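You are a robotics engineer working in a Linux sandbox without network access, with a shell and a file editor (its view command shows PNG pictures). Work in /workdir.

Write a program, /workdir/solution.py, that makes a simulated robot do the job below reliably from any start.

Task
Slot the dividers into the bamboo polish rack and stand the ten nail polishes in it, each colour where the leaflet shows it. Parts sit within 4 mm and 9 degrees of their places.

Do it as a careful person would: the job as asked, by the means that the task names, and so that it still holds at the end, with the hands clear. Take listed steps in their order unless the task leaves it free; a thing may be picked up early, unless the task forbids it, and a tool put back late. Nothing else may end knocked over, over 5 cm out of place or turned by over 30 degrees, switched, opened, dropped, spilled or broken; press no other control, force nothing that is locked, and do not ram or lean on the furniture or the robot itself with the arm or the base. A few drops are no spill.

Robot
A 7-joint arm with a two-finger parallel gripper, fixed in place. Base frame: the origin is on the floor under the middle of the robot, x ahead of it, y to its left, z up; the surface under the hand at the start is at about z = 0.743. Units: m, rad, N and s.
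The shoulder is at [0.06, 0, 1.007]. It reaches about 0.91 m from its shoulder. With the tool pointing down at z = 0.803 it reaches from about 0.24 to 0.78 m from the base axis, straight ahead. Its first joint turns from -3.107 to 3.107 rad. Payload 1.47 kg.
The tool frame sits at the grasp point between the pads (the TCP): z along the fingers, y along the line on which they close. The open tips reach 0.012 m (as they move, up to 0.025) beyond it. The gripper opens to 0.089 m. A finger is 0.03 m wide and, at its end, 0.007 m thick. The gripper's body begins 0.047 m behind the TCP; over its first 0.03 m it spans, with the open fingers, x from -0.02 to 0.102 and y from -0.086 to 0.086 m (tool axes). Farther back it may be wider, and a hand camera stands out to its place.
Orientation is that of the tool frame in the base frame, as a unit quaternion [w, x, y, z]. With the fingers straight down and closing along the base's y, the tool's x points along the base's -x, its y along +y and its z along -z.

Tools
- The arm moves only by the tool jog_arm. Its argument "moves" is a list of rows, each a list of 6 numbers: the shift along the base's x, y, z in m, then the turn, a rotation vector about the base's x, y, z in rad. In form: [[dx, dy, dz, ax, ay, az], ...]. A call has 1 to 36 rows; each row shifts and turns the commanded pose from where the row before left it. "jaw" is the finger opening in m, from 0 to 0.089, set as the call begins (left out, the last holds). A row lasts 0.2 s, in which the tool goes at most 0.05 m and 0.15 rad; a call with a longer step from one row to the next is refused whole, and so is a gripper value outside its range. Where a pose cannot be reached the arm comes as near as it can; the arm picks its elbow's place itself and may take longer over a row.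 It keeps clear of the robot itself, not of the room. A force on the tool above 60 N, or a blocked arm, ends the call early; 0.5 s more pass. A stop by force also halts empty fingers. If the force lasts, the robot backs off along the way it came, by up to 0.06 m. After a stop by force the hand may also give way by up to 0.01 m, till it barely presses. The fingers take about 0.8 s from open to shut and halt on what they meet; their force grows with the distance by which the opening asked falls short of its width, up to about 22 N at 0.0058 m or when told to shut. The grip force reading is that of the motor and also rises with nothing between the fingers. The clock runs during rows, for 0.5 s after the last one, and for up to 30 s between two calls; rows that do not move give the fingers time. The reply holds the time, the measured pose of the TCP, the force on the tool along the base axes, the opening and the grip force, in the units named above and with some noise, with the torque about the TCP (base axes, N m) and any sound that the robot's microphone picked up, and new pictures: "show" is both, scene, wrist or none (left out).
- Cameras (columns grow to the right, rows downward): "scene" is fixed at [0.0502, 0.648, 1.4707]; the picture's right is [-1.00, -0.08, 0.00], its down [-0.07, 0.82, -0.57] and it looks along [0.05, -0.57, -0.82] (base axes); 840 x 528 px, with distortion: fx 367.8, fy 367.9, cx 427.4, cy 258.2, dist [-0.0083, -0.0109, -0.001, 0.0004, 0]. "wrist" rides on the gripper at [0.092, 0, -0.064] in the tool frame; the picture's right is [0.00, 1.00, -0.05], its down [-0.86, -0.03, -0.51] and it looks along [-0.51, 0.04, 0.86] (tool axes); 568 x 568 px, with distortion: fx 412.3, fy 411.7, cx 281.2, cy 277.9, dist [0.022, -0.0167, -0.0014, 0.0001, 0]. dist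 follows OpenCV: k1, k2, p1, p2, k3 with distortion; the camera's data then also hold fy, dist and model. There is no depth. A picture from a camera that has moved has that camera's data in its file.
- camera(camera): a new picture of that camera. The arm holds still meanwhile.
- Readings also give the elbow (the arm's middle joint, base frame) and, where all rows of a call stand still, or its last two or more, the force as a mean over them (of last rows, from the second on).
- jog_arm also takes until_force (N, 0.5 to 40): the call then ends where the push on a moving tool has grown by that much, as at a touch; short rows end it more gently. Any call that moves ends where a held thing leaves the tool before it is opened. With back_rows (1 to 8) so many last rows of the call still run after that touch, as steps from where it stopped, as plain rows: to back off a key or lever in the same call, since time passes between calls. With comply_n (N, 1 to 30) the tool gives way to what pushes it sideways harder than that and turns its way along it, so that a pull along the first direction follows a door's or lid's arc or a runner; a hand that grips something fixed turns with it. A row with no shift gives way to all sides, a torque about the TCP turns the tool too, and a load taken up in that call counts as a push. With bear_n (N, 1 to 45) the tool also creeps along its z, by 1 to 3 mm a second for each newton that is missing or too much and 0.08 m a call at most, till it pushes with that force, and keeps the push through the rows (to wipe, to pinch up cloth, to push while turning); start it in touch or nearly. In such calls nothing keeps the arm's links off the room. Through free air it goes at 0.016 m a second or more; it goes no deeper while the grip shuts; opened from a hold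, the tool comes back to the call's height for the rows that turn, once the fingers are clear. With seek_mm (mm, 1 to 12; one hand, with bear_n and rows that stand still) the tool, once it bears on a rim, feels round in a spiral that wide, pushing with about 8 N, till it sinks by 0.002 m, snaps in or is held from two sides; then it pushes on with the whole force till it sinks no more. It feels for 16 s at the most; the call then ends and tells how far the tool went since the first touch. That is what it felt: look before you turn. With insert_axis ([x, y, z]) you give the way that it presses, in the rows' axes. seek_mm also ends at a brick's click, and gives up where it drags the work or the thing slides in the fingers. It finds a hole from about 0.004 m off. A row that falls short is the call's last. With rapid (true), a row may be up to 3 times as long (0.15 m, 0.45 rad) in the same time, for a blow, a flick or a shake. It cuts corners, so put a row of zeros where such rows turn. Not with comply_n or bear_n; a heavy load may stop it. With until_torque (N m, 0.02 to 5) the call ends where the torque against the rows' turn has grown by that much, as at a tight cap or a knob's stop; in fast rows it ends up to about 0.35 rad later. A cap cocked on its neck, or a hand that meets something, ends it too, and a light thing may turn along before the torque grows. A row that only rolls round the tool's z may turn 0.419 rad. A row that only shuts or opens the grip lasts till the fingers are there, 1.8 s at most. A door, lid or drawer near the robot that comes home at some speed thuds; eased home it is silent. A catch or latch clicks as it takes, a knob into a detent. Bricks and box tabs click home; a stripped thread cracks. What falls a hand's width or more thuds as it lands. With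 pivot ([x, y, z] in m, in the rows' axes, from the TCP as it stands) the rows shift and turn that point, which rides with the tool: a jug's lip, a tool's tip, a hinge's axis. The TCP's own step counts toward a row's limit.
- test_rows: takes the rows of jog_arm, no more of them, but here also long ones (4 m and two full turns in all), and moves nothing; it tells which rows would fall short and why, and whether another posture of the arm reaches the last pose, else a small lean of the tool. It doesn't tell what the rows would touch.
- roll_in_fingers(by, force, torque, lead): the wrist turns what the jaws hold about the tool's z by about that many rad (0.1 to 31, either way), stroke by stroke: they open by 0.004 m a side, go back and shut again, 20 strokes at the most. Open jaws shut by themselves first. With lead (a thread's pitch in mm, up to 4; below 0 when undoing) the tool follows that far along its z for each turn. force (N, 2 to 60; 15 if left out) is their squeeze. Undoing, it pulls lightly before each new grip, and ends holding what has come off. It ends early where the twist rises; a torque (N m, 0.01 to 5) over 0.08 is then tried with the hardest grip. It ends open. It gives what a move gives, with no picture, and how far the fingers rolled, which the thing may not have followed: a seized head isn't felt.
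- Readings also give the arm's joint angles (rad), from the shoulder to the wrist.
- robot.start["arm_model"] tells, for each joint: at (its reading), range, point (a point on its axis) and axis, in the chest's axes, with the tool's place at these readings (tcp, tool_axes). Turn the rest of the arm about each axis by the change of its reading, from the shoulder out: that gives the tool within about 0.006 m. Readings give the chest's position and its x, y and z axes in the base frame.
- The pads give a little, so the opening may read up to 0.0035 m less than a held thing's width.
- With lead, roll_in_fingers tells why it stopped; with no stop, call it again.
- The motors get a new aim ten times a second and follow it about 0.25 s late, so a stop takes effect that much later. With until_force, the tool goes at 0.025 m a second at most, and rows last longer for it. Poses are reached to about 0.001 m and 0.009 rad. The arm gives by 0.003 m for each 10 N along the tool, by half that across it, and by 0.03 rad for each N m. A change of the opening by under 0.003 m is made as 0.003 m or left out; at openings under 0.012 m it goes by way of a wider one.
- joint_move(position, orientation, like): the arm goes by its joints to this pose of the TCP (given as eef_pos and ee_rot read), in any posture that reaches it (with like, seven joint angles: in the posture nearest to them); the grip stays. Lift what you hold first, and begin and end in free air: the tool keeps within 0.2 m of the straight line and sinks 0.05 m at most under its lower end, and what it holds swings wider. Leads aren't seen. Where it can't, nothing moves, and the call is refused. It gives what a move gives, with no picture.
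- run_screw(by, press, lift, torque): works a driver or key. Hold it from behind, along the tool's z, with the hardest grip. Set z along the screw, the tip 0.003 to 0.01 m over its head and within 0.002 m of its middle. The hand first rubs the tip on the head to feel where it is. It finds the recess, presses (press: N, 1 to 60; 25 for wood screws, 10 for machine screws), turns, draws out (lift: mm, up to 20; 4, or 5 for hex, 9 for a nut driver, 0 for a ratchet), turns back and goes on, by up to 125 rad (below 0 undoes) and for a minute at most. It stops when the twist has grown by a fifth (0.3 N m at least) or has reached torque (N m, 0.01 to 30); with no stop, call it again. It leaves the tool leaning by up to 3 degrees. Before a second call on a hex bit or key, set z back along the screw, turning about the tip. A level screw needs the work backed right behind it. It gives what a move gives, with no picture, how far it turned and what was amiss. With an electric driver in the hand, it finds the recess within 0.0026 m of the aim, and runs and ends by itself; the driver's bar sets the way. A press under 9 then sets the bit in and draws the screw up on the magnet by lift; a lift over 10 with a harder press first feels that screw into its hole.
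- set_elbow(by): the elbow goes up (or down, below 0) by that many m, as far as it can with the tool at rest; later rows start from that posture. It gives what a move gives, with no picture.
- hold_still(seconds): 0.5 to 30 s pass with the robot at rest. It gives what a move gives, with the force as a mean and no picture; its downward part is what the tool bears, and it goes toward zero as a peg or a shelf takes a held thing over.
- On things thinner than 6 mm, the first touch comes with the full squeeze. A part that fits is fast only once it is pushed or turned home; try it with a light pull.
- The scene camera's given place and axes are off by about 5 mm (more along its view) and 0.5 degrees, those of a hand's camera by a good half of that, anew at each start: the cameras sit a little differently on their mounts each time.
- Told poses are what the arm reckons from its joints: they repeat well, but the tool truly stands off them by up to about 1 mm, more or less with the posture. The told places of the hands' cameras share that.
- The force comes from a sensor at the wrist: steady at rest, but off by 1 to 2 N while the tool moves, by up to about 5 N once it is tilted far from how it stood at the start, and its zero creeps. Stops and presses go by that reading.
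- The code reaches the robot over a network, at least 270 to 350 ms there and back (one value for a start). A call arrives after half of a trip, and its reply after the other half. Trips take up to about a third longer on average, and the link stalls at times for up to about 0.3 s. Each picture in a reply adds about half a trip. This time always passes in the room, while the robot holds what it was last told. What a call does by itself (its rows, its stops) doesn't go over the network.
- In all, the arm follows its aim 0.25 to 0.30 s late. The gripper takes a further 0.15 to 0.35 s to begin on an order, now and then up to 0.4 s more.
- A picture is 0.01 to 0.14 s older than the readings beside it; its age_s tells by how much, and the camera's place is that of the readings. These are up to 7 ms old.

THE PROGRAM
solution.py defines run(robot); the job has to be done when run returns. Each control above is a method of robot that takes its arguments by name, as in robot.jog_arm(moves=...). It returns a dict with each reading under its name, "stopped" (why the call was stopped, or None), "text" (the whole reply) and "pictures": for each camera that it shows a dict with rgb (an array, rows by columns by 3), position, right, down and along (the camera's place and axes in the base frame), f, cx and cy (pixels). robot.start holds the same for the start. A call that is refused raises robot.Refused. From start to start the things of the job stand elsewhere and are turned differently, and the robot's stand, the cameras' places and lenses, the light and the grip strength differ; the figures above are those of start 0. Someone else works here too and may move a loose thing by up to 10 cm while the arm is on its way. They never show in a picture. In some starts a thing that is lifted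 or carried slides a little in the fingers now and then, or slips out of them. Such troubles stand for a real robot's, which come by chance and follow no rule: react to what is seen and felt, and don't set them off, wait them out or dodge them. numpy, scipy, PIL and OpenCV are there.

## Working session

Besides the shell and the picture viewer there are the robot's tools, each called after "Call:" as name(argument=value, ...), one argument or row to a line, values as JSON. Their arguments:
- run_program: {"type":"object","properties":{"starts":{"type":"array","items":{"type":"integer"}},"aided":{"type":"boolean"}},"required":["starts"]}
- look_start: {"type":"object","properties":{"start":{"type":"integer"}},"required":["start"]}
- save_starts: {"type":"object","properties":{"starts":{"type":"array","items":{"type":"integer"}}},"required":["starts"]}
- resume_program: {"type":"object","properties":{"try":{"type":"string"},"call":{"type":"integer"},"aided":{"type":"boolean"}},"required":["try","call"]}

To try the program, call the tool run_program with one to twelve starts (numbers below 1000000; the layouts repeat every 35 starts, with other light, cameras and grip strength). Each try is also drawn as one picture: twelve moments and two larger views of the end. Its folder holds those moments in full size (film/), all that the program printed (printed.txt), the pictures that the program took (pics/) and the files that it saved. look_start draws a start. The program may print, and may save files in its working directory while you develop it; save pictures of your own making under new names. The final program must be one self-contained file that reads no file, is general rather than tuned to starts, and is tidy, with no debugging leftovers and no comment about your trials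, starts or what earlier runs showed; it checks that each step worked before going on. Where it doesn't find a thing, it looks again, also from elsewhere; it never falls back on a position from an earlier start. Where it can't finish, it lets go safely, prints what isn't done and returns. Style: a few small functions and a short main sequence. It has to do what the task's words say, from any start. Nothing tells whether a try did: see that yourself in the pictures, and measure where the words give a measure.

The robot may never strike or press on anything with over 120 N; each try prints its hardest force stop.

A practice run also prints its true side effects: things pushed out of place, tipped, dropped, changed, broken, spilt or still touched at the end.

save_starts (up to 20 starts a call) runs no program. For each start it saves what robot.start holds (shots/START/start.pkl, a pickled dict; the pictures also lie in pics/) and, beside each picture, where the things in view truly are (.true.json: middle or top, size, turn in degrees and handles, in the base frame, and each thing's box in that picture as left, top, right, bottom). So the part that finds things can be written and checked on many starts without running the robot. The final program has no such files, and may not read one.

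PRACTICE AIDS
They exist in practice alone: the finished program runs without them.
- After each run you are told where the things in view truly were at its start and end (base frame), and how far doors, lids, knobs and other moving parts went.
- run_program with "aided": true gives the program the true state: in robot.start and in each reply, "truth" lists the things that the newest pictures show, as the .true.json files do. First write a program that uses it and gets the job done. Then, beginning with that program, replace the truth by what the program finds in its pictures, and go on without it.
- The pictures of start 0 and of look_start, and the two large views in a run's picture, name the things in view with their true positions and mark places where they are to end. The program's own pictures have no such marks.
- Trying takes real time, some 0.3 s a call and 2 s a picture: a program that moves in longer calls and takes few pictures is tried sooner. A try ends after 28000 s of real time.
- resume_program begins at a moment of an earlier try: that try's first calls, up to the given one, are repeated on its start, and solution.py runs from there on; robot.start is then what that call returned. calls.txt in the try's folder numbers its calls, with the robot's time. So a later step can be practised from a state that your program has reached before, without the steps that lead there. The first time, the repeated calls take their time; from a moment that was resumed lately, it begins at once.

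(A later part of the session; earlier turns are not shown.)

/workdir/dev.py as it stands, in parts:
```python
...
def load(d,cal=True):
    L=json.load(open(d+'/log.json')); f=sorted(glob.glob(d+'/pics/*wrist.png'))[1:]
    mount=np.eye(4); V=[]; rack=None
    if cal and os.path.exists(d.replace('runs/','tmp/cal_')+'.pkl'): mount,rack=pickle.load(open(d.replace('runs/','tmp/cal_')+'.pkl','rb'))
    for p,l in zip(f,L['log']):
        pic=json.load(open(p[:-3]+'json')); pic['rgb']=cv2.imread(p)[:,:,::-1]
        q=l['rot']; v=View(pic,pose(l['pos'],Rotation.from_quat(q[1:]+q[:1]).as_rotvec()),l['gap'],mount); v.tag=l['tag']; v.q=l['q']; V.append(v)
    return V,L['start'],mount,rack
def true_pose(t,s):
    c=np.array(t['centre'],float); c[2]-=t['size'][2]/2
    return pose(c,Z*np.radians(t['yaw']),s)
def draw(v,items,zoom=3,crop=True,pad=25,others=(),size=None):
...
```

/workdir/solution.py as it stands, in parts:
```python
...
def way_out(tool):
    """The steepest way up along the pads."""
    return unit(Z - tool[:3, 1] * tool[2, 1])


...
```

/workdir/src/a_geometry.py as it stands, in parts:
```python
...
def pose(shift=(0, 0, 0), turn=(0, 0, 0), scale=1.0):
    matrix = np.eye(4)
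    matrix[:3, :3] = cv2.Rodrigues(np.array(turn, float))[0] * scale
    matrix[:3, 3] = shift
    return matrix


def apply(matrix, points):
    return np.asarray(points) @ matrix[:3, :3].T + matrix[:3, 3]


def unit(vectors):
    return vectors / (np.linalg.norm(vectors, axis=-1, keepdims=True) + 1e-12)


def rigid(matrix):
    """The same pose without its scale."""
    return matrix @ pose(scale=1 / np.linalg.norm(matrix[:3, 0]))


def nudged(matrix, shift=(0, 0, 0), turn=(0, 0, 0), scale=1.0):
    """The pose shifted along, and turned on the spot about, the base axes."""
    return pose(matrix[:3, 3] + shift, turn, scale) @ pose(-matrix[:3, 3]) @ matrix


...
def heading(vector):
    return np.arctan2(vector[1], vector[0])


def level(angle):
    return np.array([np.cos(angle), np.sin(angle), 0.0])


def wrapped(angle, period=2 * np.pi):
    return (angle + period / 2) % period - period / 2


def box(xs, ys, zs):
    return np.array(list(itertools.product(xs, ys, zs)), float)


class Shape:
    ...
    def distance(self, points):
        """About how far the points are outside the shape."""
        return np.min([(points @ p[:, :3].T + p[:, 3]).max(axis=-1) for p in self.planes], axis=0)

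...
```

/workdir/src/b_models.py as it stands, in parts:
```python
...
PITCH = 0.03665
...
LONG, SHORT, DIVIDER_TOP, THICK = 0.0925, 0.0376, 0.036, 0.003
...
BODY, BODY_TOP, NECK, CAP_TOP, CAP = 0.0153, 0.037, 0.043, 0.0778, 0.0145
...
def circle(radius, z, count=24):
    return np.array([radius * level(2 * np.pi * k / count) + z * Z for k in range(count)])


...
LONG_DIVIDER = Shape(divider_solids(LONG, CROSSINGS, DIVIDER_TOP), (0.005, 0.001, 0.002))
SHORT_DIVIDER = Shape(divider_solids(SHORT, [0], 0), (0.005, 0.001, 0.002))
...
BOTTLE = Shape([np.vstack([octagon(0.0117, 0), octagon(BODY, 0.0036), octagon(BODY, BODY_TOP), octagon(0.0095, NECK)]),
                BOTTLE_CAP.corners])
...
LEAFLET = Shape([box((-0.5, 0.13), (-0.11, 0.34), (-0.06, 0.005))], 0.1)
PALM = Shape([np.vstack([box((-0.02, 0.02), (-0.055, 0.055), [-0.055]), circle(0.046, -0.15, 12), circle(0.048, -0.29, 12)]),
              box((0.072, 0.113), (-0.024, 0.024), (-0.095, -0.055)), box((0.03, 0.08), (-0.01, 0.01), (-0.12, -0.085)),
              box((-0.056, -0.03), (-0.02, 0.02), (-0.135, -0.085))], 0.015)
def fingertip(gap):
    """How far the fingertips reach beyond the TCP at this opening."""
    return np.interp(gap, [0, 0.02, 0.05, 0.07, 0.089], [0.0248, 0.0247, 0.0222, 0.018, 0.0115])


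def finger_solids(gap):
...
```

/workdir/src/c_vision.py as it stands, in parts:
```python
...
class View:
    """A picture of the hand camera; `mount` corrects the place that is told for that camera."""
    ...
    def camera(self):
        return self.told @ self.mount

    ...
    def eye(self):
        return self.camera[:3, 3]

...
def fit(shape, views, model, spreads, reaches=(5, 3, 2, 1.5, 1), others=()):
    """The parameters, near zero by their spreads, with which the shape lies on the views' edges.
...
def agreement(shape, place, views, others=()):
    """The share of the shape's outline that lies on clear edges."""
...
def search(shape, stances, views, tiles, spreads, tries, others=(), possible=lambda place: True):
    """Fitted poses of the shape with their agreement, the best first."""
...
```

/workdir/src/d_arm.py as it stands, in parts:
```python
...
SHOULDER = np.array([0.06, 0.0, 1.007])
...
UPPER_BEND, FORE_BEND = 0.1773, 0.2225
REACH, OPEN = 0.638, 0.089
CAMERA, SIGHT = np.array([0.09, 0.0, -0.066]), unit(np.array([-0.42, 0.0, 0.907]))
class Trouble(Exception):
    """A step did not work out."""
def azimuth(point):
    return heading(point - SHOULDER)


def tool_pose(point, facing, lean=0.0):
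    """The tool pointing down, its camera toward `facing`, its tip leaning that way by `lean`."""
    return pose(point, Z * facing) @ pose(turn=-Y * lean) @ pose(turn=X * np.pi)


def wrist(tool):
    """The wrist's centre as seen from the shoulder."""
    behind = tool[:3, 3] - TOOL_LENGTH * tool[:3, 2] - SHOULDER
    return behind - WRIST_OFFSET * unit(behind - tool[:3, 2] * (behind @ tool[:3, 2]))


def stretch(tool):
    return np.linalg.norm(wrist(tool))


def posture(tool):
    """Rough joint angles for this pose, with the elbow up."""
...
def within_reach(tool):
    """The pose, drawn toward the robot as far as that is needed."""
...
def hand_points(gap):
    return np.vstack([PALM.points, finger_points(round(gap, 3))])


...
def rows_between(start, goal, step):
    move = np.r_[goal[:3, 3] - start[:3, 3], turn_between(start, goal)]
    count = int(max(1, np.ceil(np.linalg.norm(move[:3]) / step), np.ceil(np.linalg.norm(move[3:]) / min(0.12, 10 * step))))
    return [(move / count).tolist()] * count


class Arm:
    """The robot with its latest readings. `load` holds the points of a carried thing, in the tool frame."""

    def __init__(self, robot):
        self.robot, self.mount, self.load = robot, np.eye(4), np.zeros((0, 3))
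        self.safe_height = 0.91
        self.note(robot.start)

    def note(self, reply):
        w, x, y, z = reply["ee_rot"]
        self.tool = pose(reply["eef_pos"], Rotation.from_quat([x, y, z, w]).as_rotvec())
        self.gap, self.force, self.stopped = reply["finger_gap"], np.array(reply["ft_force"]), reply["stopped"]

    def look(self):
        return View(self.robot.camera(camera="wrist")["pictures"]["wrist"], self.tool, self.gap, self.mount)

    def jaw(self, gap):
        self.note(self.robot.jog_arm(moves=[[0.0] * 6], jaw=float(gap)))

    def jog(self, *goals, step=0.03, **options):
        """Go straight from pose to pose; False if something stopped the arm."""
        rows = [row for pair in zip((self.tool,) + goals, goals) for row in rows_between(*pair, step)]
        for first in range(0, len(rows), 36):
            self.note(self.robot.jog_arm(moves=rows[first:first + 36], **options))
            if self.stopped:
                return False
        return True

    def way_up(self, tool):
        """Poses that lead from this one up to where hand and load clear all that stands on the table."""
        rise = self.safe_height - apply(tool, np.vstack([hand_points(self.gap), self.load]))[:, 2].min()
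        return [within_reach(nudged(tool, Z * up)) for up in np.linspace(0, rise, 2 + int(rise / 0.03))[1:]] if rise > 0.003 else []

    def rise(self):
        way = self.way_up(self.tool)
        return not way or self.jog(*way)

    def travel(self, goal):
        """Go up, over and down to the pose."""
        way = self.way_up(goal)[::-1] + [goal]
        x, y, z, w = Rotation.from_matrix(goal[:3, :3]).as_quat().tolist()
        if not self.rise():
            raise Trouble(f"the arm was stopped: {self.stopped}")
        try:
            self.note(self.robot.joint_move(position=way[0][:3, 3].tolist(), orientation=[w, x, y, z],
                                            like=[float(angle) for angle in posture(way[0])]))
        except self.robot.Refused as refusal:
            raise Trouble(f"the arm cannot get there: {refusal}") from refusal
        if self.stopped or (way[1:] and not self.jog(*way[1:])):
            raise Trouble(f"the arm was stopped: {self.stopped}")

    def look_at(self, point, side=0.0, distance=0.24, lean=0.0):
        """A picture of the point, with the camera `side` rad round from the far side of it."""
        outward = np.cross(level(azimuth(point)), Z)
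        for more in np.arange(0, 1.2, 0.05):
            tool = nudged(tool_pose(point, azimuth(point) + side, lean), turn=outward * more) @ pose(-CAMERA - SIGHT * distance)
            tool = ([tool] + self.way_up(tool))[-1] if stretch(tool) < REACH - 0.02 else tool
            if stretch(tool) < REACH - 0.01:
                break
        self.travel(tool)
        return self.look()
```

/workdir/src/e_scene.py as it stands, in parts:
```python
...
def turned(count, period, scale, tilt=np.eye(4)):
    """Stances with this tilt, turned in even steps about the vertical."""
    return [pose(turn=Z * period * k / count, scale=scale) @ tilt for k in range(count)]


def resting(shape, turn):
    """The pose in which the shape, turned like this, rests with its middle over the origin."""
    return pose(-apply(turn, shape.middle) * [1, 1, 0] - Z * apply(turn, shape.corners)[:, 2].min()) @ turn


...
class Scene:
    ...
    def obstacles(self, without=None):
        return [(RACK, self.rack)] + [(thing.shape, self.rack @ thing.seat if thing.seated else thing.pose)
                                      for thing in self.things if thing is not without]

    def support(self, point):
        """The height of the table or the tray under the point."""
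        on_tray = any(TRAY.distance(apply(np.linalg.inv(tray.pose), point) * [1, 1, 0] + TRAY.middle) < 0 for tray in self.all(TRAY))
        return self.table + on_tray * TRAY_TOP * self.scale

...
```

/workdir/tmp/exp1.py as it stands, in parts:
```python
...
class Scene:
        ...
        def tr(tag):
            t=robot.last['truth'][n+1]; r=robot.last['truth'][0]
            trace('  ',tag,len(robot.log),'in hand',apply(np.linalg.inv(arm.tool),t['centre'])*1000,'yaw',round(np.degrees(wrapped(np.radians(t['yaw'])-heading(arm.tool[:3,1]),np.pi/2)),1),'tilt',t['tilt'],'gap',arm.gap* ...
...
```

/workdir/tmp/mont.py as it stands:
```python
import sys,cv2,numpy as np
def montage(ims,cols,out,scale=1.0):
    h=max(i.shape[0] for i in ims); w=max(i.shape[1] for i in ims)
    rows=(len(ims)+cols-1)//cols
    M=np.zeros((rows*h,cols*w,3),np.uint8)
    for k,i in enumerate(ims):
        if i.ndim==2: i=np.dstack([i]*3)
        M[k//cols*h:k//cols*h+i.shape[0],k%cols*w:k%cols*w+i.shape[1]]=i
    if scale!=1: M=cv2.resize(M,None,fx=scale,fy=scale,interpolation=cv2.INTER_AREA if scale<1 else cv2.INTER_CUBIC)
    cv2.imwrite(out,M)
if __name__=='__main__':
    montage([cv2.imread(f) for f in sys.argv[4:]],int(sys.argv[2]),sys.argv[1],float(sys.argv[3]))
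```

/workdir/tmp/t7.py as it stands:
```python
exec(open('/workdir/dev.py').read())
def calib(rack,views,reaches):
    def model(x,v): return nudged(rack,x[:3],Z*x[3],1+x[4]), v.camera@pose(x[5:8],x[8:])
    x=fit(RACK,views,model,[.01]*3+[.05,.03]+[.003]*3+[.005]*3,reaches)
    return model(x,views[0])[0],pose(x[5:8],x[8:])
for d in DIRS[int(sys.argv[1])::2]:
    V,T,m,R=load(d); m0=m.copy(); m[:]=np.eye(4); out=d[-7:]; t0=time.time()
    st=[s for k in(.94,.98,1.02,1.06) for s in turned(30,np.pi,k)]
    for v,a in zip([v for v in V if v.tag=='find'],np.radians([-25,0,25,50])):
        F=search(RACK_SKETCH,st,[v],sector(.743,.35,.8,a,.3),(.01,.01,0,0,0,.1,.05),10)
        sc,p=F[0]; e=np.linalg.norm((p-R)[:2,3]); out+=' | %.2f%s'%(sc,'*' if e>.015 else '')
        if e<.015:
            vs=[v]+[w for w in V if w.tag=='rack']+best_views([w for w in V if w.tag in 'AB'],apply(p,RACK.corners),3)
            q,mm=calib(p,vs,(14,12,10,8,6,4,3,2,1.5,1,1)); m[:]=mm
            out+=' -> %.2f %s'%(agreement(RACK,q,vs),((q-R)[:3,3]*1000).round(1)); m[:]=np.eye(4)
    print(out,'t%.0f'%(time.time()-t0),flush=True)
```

```bash
cd /workdir
python3 - <<'E'
s=open('src/d_arm.py').read()
a=s.index('def tool_pose('); b=s.index('def wrist(')
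s=s[:a]+'''def around(radius, facing, z):
    return SHOULDER * [1, 1, 0] + radius * level(facing) + z * Z


def tool_pose(point, facing, lean=0.0, side=0.0):
    """The tool pointing down, its camera toward `facing`; its tip leans that way by `lean` and across it by `side`."""
    return pose(point, Z * facing) @ pose(turn=X * side) @ pose(turn=-Y * lean) @ pose(turn=X * np.pi)


'''+s[b:]
a=s.index('class Arm:')
s=s[:a]+'''class Arm:
    """The robot with its latest readings. `load` holds the corners of a carried thing, in the tool frame."""

    def __init__(self, robot):
        self.robot, self.mount, self.load, self.safe_height = robot, np.eye(4), None, TABLE + 0.15
        self.note(robot.start)

    def note(self, reply):
        w, x, y, z = reply["ee_rot"]
        self.tool = pose(reply["eef_pos"], Rotation.from_quat([x, y, z, w]).as_rotvec())
        self.gap, self.stopped = reply["finger_gap"], reply["stopped"]
        if self.load is not None and self.gap < 0.001:
            self.load = None
            raise Trouble("a part slipped out of the fingers")

    def look(self):
        return View(self.robot.camera(camera="wrist")["pictures"]["wrist"], self.tool, self.gap, self.mount)

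    def jaw(self, gap):
        self.note(self.robot.jog_arm(moves=[[0.0] * 6], jaw=float(gap)))

    def feel(self, goal, force=4.0):
        """Go slowly to the pose or to the first touch; gives the distance that is left."""
        self.note(self.robot.jog_arm(moves=rows_between(self.tool, goal, 0.003)[:36], until_force=force))
        return np.linalg.norm(goal[:3, 3] - self.tool[:3, 3])

    def jog(self, *goals, step=0.02):
        """Go straight from pose to pose."""
        rows = [row for pair in zip((self.tool,) + goals, goals) for row in rows_between(*pair, step)]
        for first in range(0, len(rows), 36):
            self.note(self.robot.jog_arm(moves=rows[first:first + 36]))
            if self.stopped:
                raise Trouble(f"the arm was stopped: {self.stopped}")

    def swing(self, goal):
        """Go by the joints to the pose; False if the arm knows no way there."""
        x, y, z, w = Rotation.from_matrix(goal[:3, :3]).as_quat().tolist()
        try:
            self.note(self.robot.joint_move(position=goal[:3, 3].tolist(), orientation=[w, x, y, z], like=np.array(posture(goal)).tolist()))
        except self.robot.Refused:
            return False
        if self.stopped:
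            raise Trouble(f"the arm was stopped: {self.stopped}")
        return True

    def way_up(self, tool):
        """Poses from this one up to where hand and load clear all that stands on the table."""
        points = hand_points(self.gap) if self.load is None else np.vstack([hand_points(self.gap), self.load])
        rise = max(0, self.safe_height - apply(tool, points)[:, 2].min())
        return [tool] + [within_reach(nudged(tool, Z * up)) for up in np.linspace(0, rise, int(1.9 + rise / 0.04))[1:]]

    def rise(self):
        self.jog(*self.way_up(self.tool)[1:])

    def travel(self, goal):
        """Go up, over and down to the pose; where the arm knows no direct way, with the tool upright in between."""
        def upright(tool):
            return self.way_up(within_reach(tool_pose(tool[:3, 3], heading(tool[:3, 1]) + np.pi / 2)))[-1]
        way = self.way_up(goal)[::-1]
        self.rise()
        if not self.swing(way[0]):
            self.jog(upright(self.tool))
            if not self.swing(upright(way[0])):
                raise Trouble("the arm finds no way to a pose")
        self.jog(*way)

    def look_at(self, point, distance, side=0.0, lean=0.0):
        """A picture of the point, with the camera `side` rad round from beyond it and the tool leaning outward."""
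        for outward in np.arange(lean, 1.2, 0.05):
            tool = nudged(tool_pose(point, azimuth(point) + side), turn=np.cross(level(azimuth(point)), Z) * outward)
            tool = tool @ pose(-CAMERA - SIGHT * distance)
            if stretch(tool) < REACH - 0.015:
                break
        self.travel(self.way_up(within_reach(tool))[-1])
        return self.look()


'''
s=s.replace("REACH, OPEN = 0.638, 0.089","REACH, OPEN, TABLE = 0.638, 0.089, 0.743")
open('src/d_arm.py','w').write(s)
s=open('src/b_models.py').read()
s=s.replace("box((0.072, 0.113), (-0.024, 0.024), (-0.095, -0.055))","box((0.068, 0.117), (-0.028, 0.028), (-0.098, -0.053))")
open('src/b_models.py','w').write(s)
E
cat > src/f_plan.py <<'E'
# ---------------------------------------------------------------- choosing grips

Grip = collections.namedtuple("Grip", "tool settled width opening cost")
Grip.__doc__ = "The tool's pose in the part's frame as it takes hold, and once the part has settled between the pads."
Move = collections.namedtuple("Move", "cost grip goal")
RISKY = 10.0


def degrees(*span):
    return np.radians(np.arange(*span))


def pads_at(point, width, depth, *angles):
    """The tool's pose with this point between its pads, `depth` inside the fingertips."""
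    return tool_pose(point, *angles) @ pose(Z * (depth - fingertip(width)))


def cap_grips(scale):
    for facing, lean, depth in itertools.product(degrees(0, 360, 15), degrees(-10, 55, 10), (0.014, 0.004)):
        tool = pads_at(Z * 0.066 * scale, CAP * scale, depth * np.cos(lean), facing, lean)
        yield Grip(tool, tool, CAP * scale, CAP * scale + 0.012, abs(lean) + 100 * (0.014 - depth))


def face_grips(scale, places):
    for along, facing, lean, side in itertools.product(places, (0, np.pi), degrees(-20, 50, 5), degrees(-12, 13, 3)):
        point = np.array([along * scale, 0, DIVIDER_TOP * scale - 0.005])
        tool, settled = (pads_at(point, THICK, 0.007 - 0.008 * abs(np.sin(lean)), facing, lean, across) for across in (side, 0))
        yield Grip(tool, settled, THICK * scale, THICK * scale + 0.012, 1.5 * abs(lean) + 12 * abs(along) + 15 * abs(side))


def lying_grips(place, scale, support):
    """Grips across the body, across the cap and from end to end of a bottle that lies."""
    along, across = heading(place[:3, 2]), unit(np.cross(Z, place[:3, 2]))
    body = np.ptp(apply(place, BOTTLE.corners) @ across)
    holds = [(0.024, along, body, [0], 0.0), (0.061, along, CAP * scale, degrees(-24, 25, 12), 0.5),
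             (CAP_TOP / 2, along + np.pi / 2, CAP_TOP * scale, [0], 2.0)]
    for (height, facing, width, sides, cost), back, lean in itertools.product(holds, (0, np.pi), degrees(-20, 65, 10)):
        for side in sides:
            tool, opening = pads_at(apply(place, Z * height), width, 0.009, facing + back, lean, side), min(OPEN, width + 0.012)
            lowest = min(apply(tool, np.vstack(finger_solids(gap)))[:, 2].min() for gap in (width, opening))
            rise = max(0, support + 0.0025 - lowest)
            tool = np.linalg.inv(rigid(place)) @ nudged(tool, way_out(tool) * rise / np.cos(side))
            yield Grip(tool, tool, width, opening, cost + 0.5 * abs(lean) + 4 * abs(side) + 100 * rise)


def stands(place):
    return rigid(place)[2, 2] > 0.8


def grips_for(scene, part):
    if part.shape is LONG_DIVIDER:
        return list(face_grips(scene.scale, PITCH * np.arange(-2, 3)))
    if part.shape is SHORT_DIVIDER:
        return list(face_grips(scene.scale, (-0.021, 0.021)))
    if stands(part.pose):
        return list(cap_grips(scene.scale))
    return list(lying_grips(part.pose, scene.scale, scene.support(apply(part.pose, BOTTLE.middle))))


def way_out(tool):
    """The steepest way up along the pads."""
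    return unit(Z - tool[:3, 1] * tool[2, 1])


def crowding(scene, part, tool, opening):
    """How unwelcome the nearness of other things is to the hand, here and on its way out."""
    hand = np.vstack([apply(tool, hand_points(opening)), SHOULDER + wrist(tool) + circle(0.05, -0.06, 8)])
    spots = np.vstack([hand + way_out(tool) * up for up in (0, 0.02, 0.05)])
    spots, cost = spots[spots[:, 2] < scene.table + 0.3], 0.0
    for shape, place in scene.obstacles(part):
        near = spots[np.sum((spots - place[:3, 3]) ** 2, axis=1) < (1.1 * shape.radius + 0.01) ** 2]
        if len(near):
            gap = shape.distance(apply(np.linalg.inv(place), near)).min()
            cost += 3 * np.clip(1 - gap / (0.009 if shape in (BOTTLE, LEAFLET) else 0.003), 0, 1) ** 2 + RISKY * (gap < -0.001 + 0.002 * (shape is BOTTLE))
    return cost + RISKY * (hand[:, 2].min() < scene.table + 0.001) + 30 * scene.beyond(hand[hand[:, 2] < scene.table + 0.14])


def strain(tool):
    """How unwelcome the pose is for the arm's reach and joints."""
    span = max(stretch(tool), stretch(nudged(tool, Z * 0.04)))
    if span > REACH:
        return np.inf
    *_, bend, roll = posture(tool)
    return np.inf if abs(roll) > 2.85 else 25 * max(0, span - 0.61) + 0.15 * roll ** 2 + 4 * max(0, 0.5 - bend)


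def best_move(scene, part, goals, goal_costs=itertools.repeat(0.0)):
    """The grip on the part and the goal for it that are easiest together."""
    start, best = rigid(part.pose), Move(np.inf, None, None)
    takes = sorted(((grip.cost + strain(start @ grip.tool), grip) for grip in grips_for(scene, part)), key=lambda pair: pair[0])
    goals = [(extra, goal, rigid(goal)) for goal, extra in zip(goals, goal_costs)]
    for cost, grip in takes:
        if cost < best.cost:
            cost += crowding(scene, part, start @ grip.tool, grip.opening)
        for extra, goal, end in goals:
            tool = end @ grip.settled
            total = cost + extra + (strain(tool) if cost + extra < best.cost and tool[2, 2] < -0.45 else np.inf)
            if total < best.cost:
                best = min(best, Move(total + crowding(scene, part, tool, grip.opening), grip, goal), key=lambda move: move.cost)
    return best


def move_to_seat(scene, part):
    ways = 4 if part.shape is BOTTLE else 2
    return best_move(scene, part, [scene.rack @ part.seat @ turn for turn in turned(ways, 2 * np.pi, 1)])


def move_aside(scene, bottle):
    """The move that stands the bottle on a free spot, or else lays it there so that it can be stood up next."""
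    spots = scene.free_spots(bottle)
    standing = [pose(spot) @ turn for spot in spots for turn in turned(12, 2 * np.pi, scene.scale)]
    move = best_move(scene, bottle, standing)
    if move.cost < RISKY / 2 or stands(bottle.pose):
        return move
    roll = np.pi / 4 * round(heading(bottle.pose[2, :2]) / (np.pi / 4))
    flat = resting(BOTTLE, pose(turn=-Y * np.pi / 2) @ pose(turn=-Z * roll))
    lying = [pose(spot, Z * (azimuth(spot) + turn), scene.scale) @ flat for spot in spots for turn in np.radians([-90, -60, 60, 90])]
    later = [best_move(scene, bottle.placed(goal), [pose(goal[:3, 3] * [1, 1, 0] + spots[0] * Z) @ turn
                                                    for turn in turned(12, 2 * np.pi, scene.scale)]).cost for goal in lying]
    return min(move, best_move(scene, bottle, lying, later), key=lambda option: option.cost)


E
```

```text
(no output)
```

```bash
cd /workdir && cat >> dev.py <<'E'
def pics(d):
    f=sorted(glob.glob(d+'/pics/*wrist*.png'),key=lambda p:(int(os.path.basename(p).split('_')[0]),len(p),p))
    return f
def pic(p):
    q=json.load(open(p[:-3]+'json')); q['rgb']=cv2.imread(p)[:,:,::-1]; return q
def toolof(l): q=l['ee_rot']; return pose(l['eef_pos'],Rotation.from_quat(q[1:]+q[:1]).as_rotvec())
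E
cat > tmp/t8.py <<'E'
exec(open('/workdir/dev.py').read())
res=[]
for d in sorted(glob.glob('/workdir/runs/011_*'))[int(sys.argv[1])::2]:
    L=json.load(open(d+'/calls.json')); log=L['log']; f=pics(d)[1:]; mount,R=pickle.load(open(d+'/cal.pkl','rb')); s=np.linalg.norm(R[:3,0])
    ip=[i for i,l in enumerate(log) if l['pic']]; assert len(ip)==len(f),(len(ip),len(f))
    held=None
    for i,p in zip(ip,f):
        l=log[i-1]; gap=l['finger_gap']; tool=toolof(l)
        if not .012<gap<.017 or l['grip_force']<5: held=None; continue
        t=min(l['truth'][6:16],key=lambda t:np.linalg.norm(np.subtract(t['centre'],apply(tool,Z*.038))))
        v=View(pic(p),tool,gap,mount); tr=np.linalg.inv(tool)@true_pose(t,s)
        if held is None: held=tr.copy(); held[1,3]=0; n=0; continue
        n+=1
        if n>2: continue
        pad=apply(held,Z*.066)
        def model(x,v): return tool@pose(pad+(x[0],0,x[1]),Y*x[2])@pose(-pad)@held@pose(turn=Z*x[3]),v.camera
        x=fit(BOTTLE,[v],model,eval(sys.argv[2]),(10,7,5,3,2,1.5))
        P=model(x,v)[0]; e=np.linalg.inv(tool)[:3,:3]@(apply(P,BOTTLE.middle)-t['centre'])*1000
        ey=np.degrees(wrapped(heading(P[:3,0])-np.radians(t['yaw']),np.pi/2))
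        res.append([e[0],e[2],np.degrees(x[2]),ey,agreement(BOTTLE,P,[v])])
res=np.array(res); print(len(res),'mean',res.mean(0),'sd',res.std(0),'max',abs(res).max(0),res[:,4].min())
E
for sp in "[.002,.004,.03,.1]" "[.0002,.002,.002,.05]"; do python3 tmp/t8.py 0 $sp & python3 tmp/t8.py 1 $sp; wait; done
```

```text
80 mean [-0.563  0.231  0.247  0.308  0.708] sd [0.84  1.113 0.677 1.823 0.075] max [3.014 3.944 2.361 5.197 0.808] 0.4662932679677668
80 mean [-0.126 -0.345 -0.03   0.366  0.679] sd [0.438 0.646 0.055 1.817 0.081] max [1.209 1.684 0.148 6.744 0.81 ] 0.4318991901202647Traceback (most recent call last):
  File "/workdir/tmp/t8.py", line 8, in <module>
    l=log[i-1]; gap=l['finger_gap']; tool=toolof(l)
                    ~^^^^^^^^^^^^^^
KeyError: 'finger_gap'
Traceback (most recent call last):
  File "/workdir/tmp/t8.py", line 8, in <module>
    l=log[i-1]; gap=l['finger_gap']; tool=toolof(l)
                    ~^^^^^^^^^^^^^^
KeyError: 'finger_gap'
```

```bash
cd /workdir && sed -i "s/l=log\[i-1\]; gap/l=[q for q in log[:i] if 'finger_gap' in q][-1]; gap/" tmp/t8.py && python3 - <<'E'
s=open('tmp/t8.py').read()
s=s.replace("res=[]\n","res=[];ims=[]\nif len(sys.argv)>3: BOTTLE.sharp=np.sum(BOTTLE.one*BOTTLE.two,axis=1)<float(sys.argv[3])\n")
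s=s.replace("res=np.array(res);","        if len(res)%8==1: ims.append(draw(v,[(BOTTLE,P@pose(scale=1))],size=420,pad=5))\nif sys.argv[1]=='0': montage(ims[:8],4,'tmp/a.jpg')\nres=np.array(res);")
open('tmp/t8.py','w').write(s)
E
for sp in "[.0002,.002,.002,.05]"; do python3 tmp/t8.py 0 $sp .8 & python3 tmp/t8.py 1 $sp .8; wait; done
```

```text
60 mean [ 0.154 -0.233  0.004 -0.009  0.572] sd [0.51  1.036 0.058 2.574 0.066] max [2.372 5.068 0.143 6.364 0.725] 0.370022846681483
80 mean [-0.082 -0.34  -0.025  0.165  0.6  ] sd [0.434 0.662 0.057 1.762 0.056] max [1.13  1.677 0.144 4.034 0.71 ] 0.4362205365175741
```

View /workdir/tmp/a.jpg

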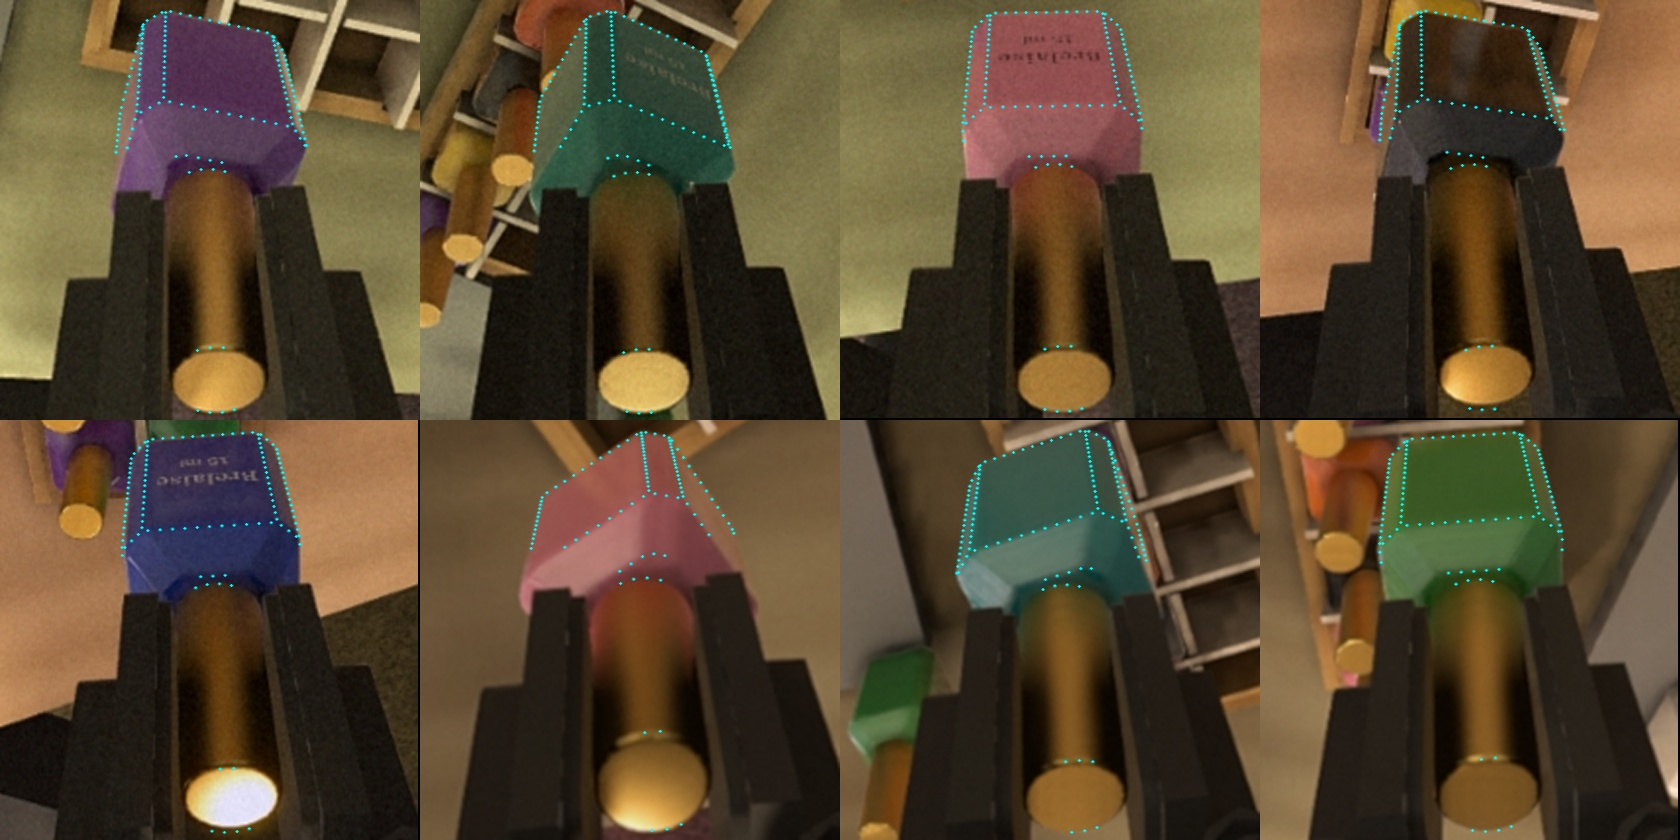

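```bash
cd /workdir && sed -i 's/(x\[0\],0,x\[1\])/(x[0],x[4],x[1])/' tmp/t8.py; for sp in "[.001,.003,.02,.1,.001] .8" "[.001,.003,.02,.1,.001] .3" "[.0003,.002,.005,.1,.001] .3"; do python3 tmp/t8.py 0 $sp & python3 tmp/t8.py 1 $sp; wait; done
```

```text
60 mean [ 0.297 -0.477 -0.105 -0.2    0.644] sd [0.764 1.412 0.63  1.58  0.065] max [3.405 7.73  1.809 4.954 0.736] 0.406252599664421
80 mean [ 0.022 -0.424 -0.228  0.317  0.643] sd [0.599 0.808 0.511 1.25  0.049] max [1.509 3.503 1.86  4.814 0.735] 0.5232675251376767
60 mean [-0.142  0.064  0.164 -0.148  0.757] sd [0.728 1.491 0.599 0.83  0.056] max [ 3.562 10.206  3.287  4.135  0.817] 0.5169505852377128
80 mean [-0.395  0.054  0.052  0.137  0.74 ] sd [0.534 0.757 0.413 1.264 0.062] max [1.494 2.001 1.888 6.11  0.82 ] 0.4925311840996266
60 mean [ 0.052 -0.245 -0.03  -0.246  0.746] sd [0.574 1.627 0.216 1.725 0.074] max [ 2.747  8.556  0.512 11.164  0.816] 0.406184985877497
80 mean [-0.199 -0.218 -0.093  0.058  0.734] sd [0.429 0.647 0.191 0.928 0.057] max [1.375 1.651 0.519 4.343 0.814] 0.47506485479901256
```

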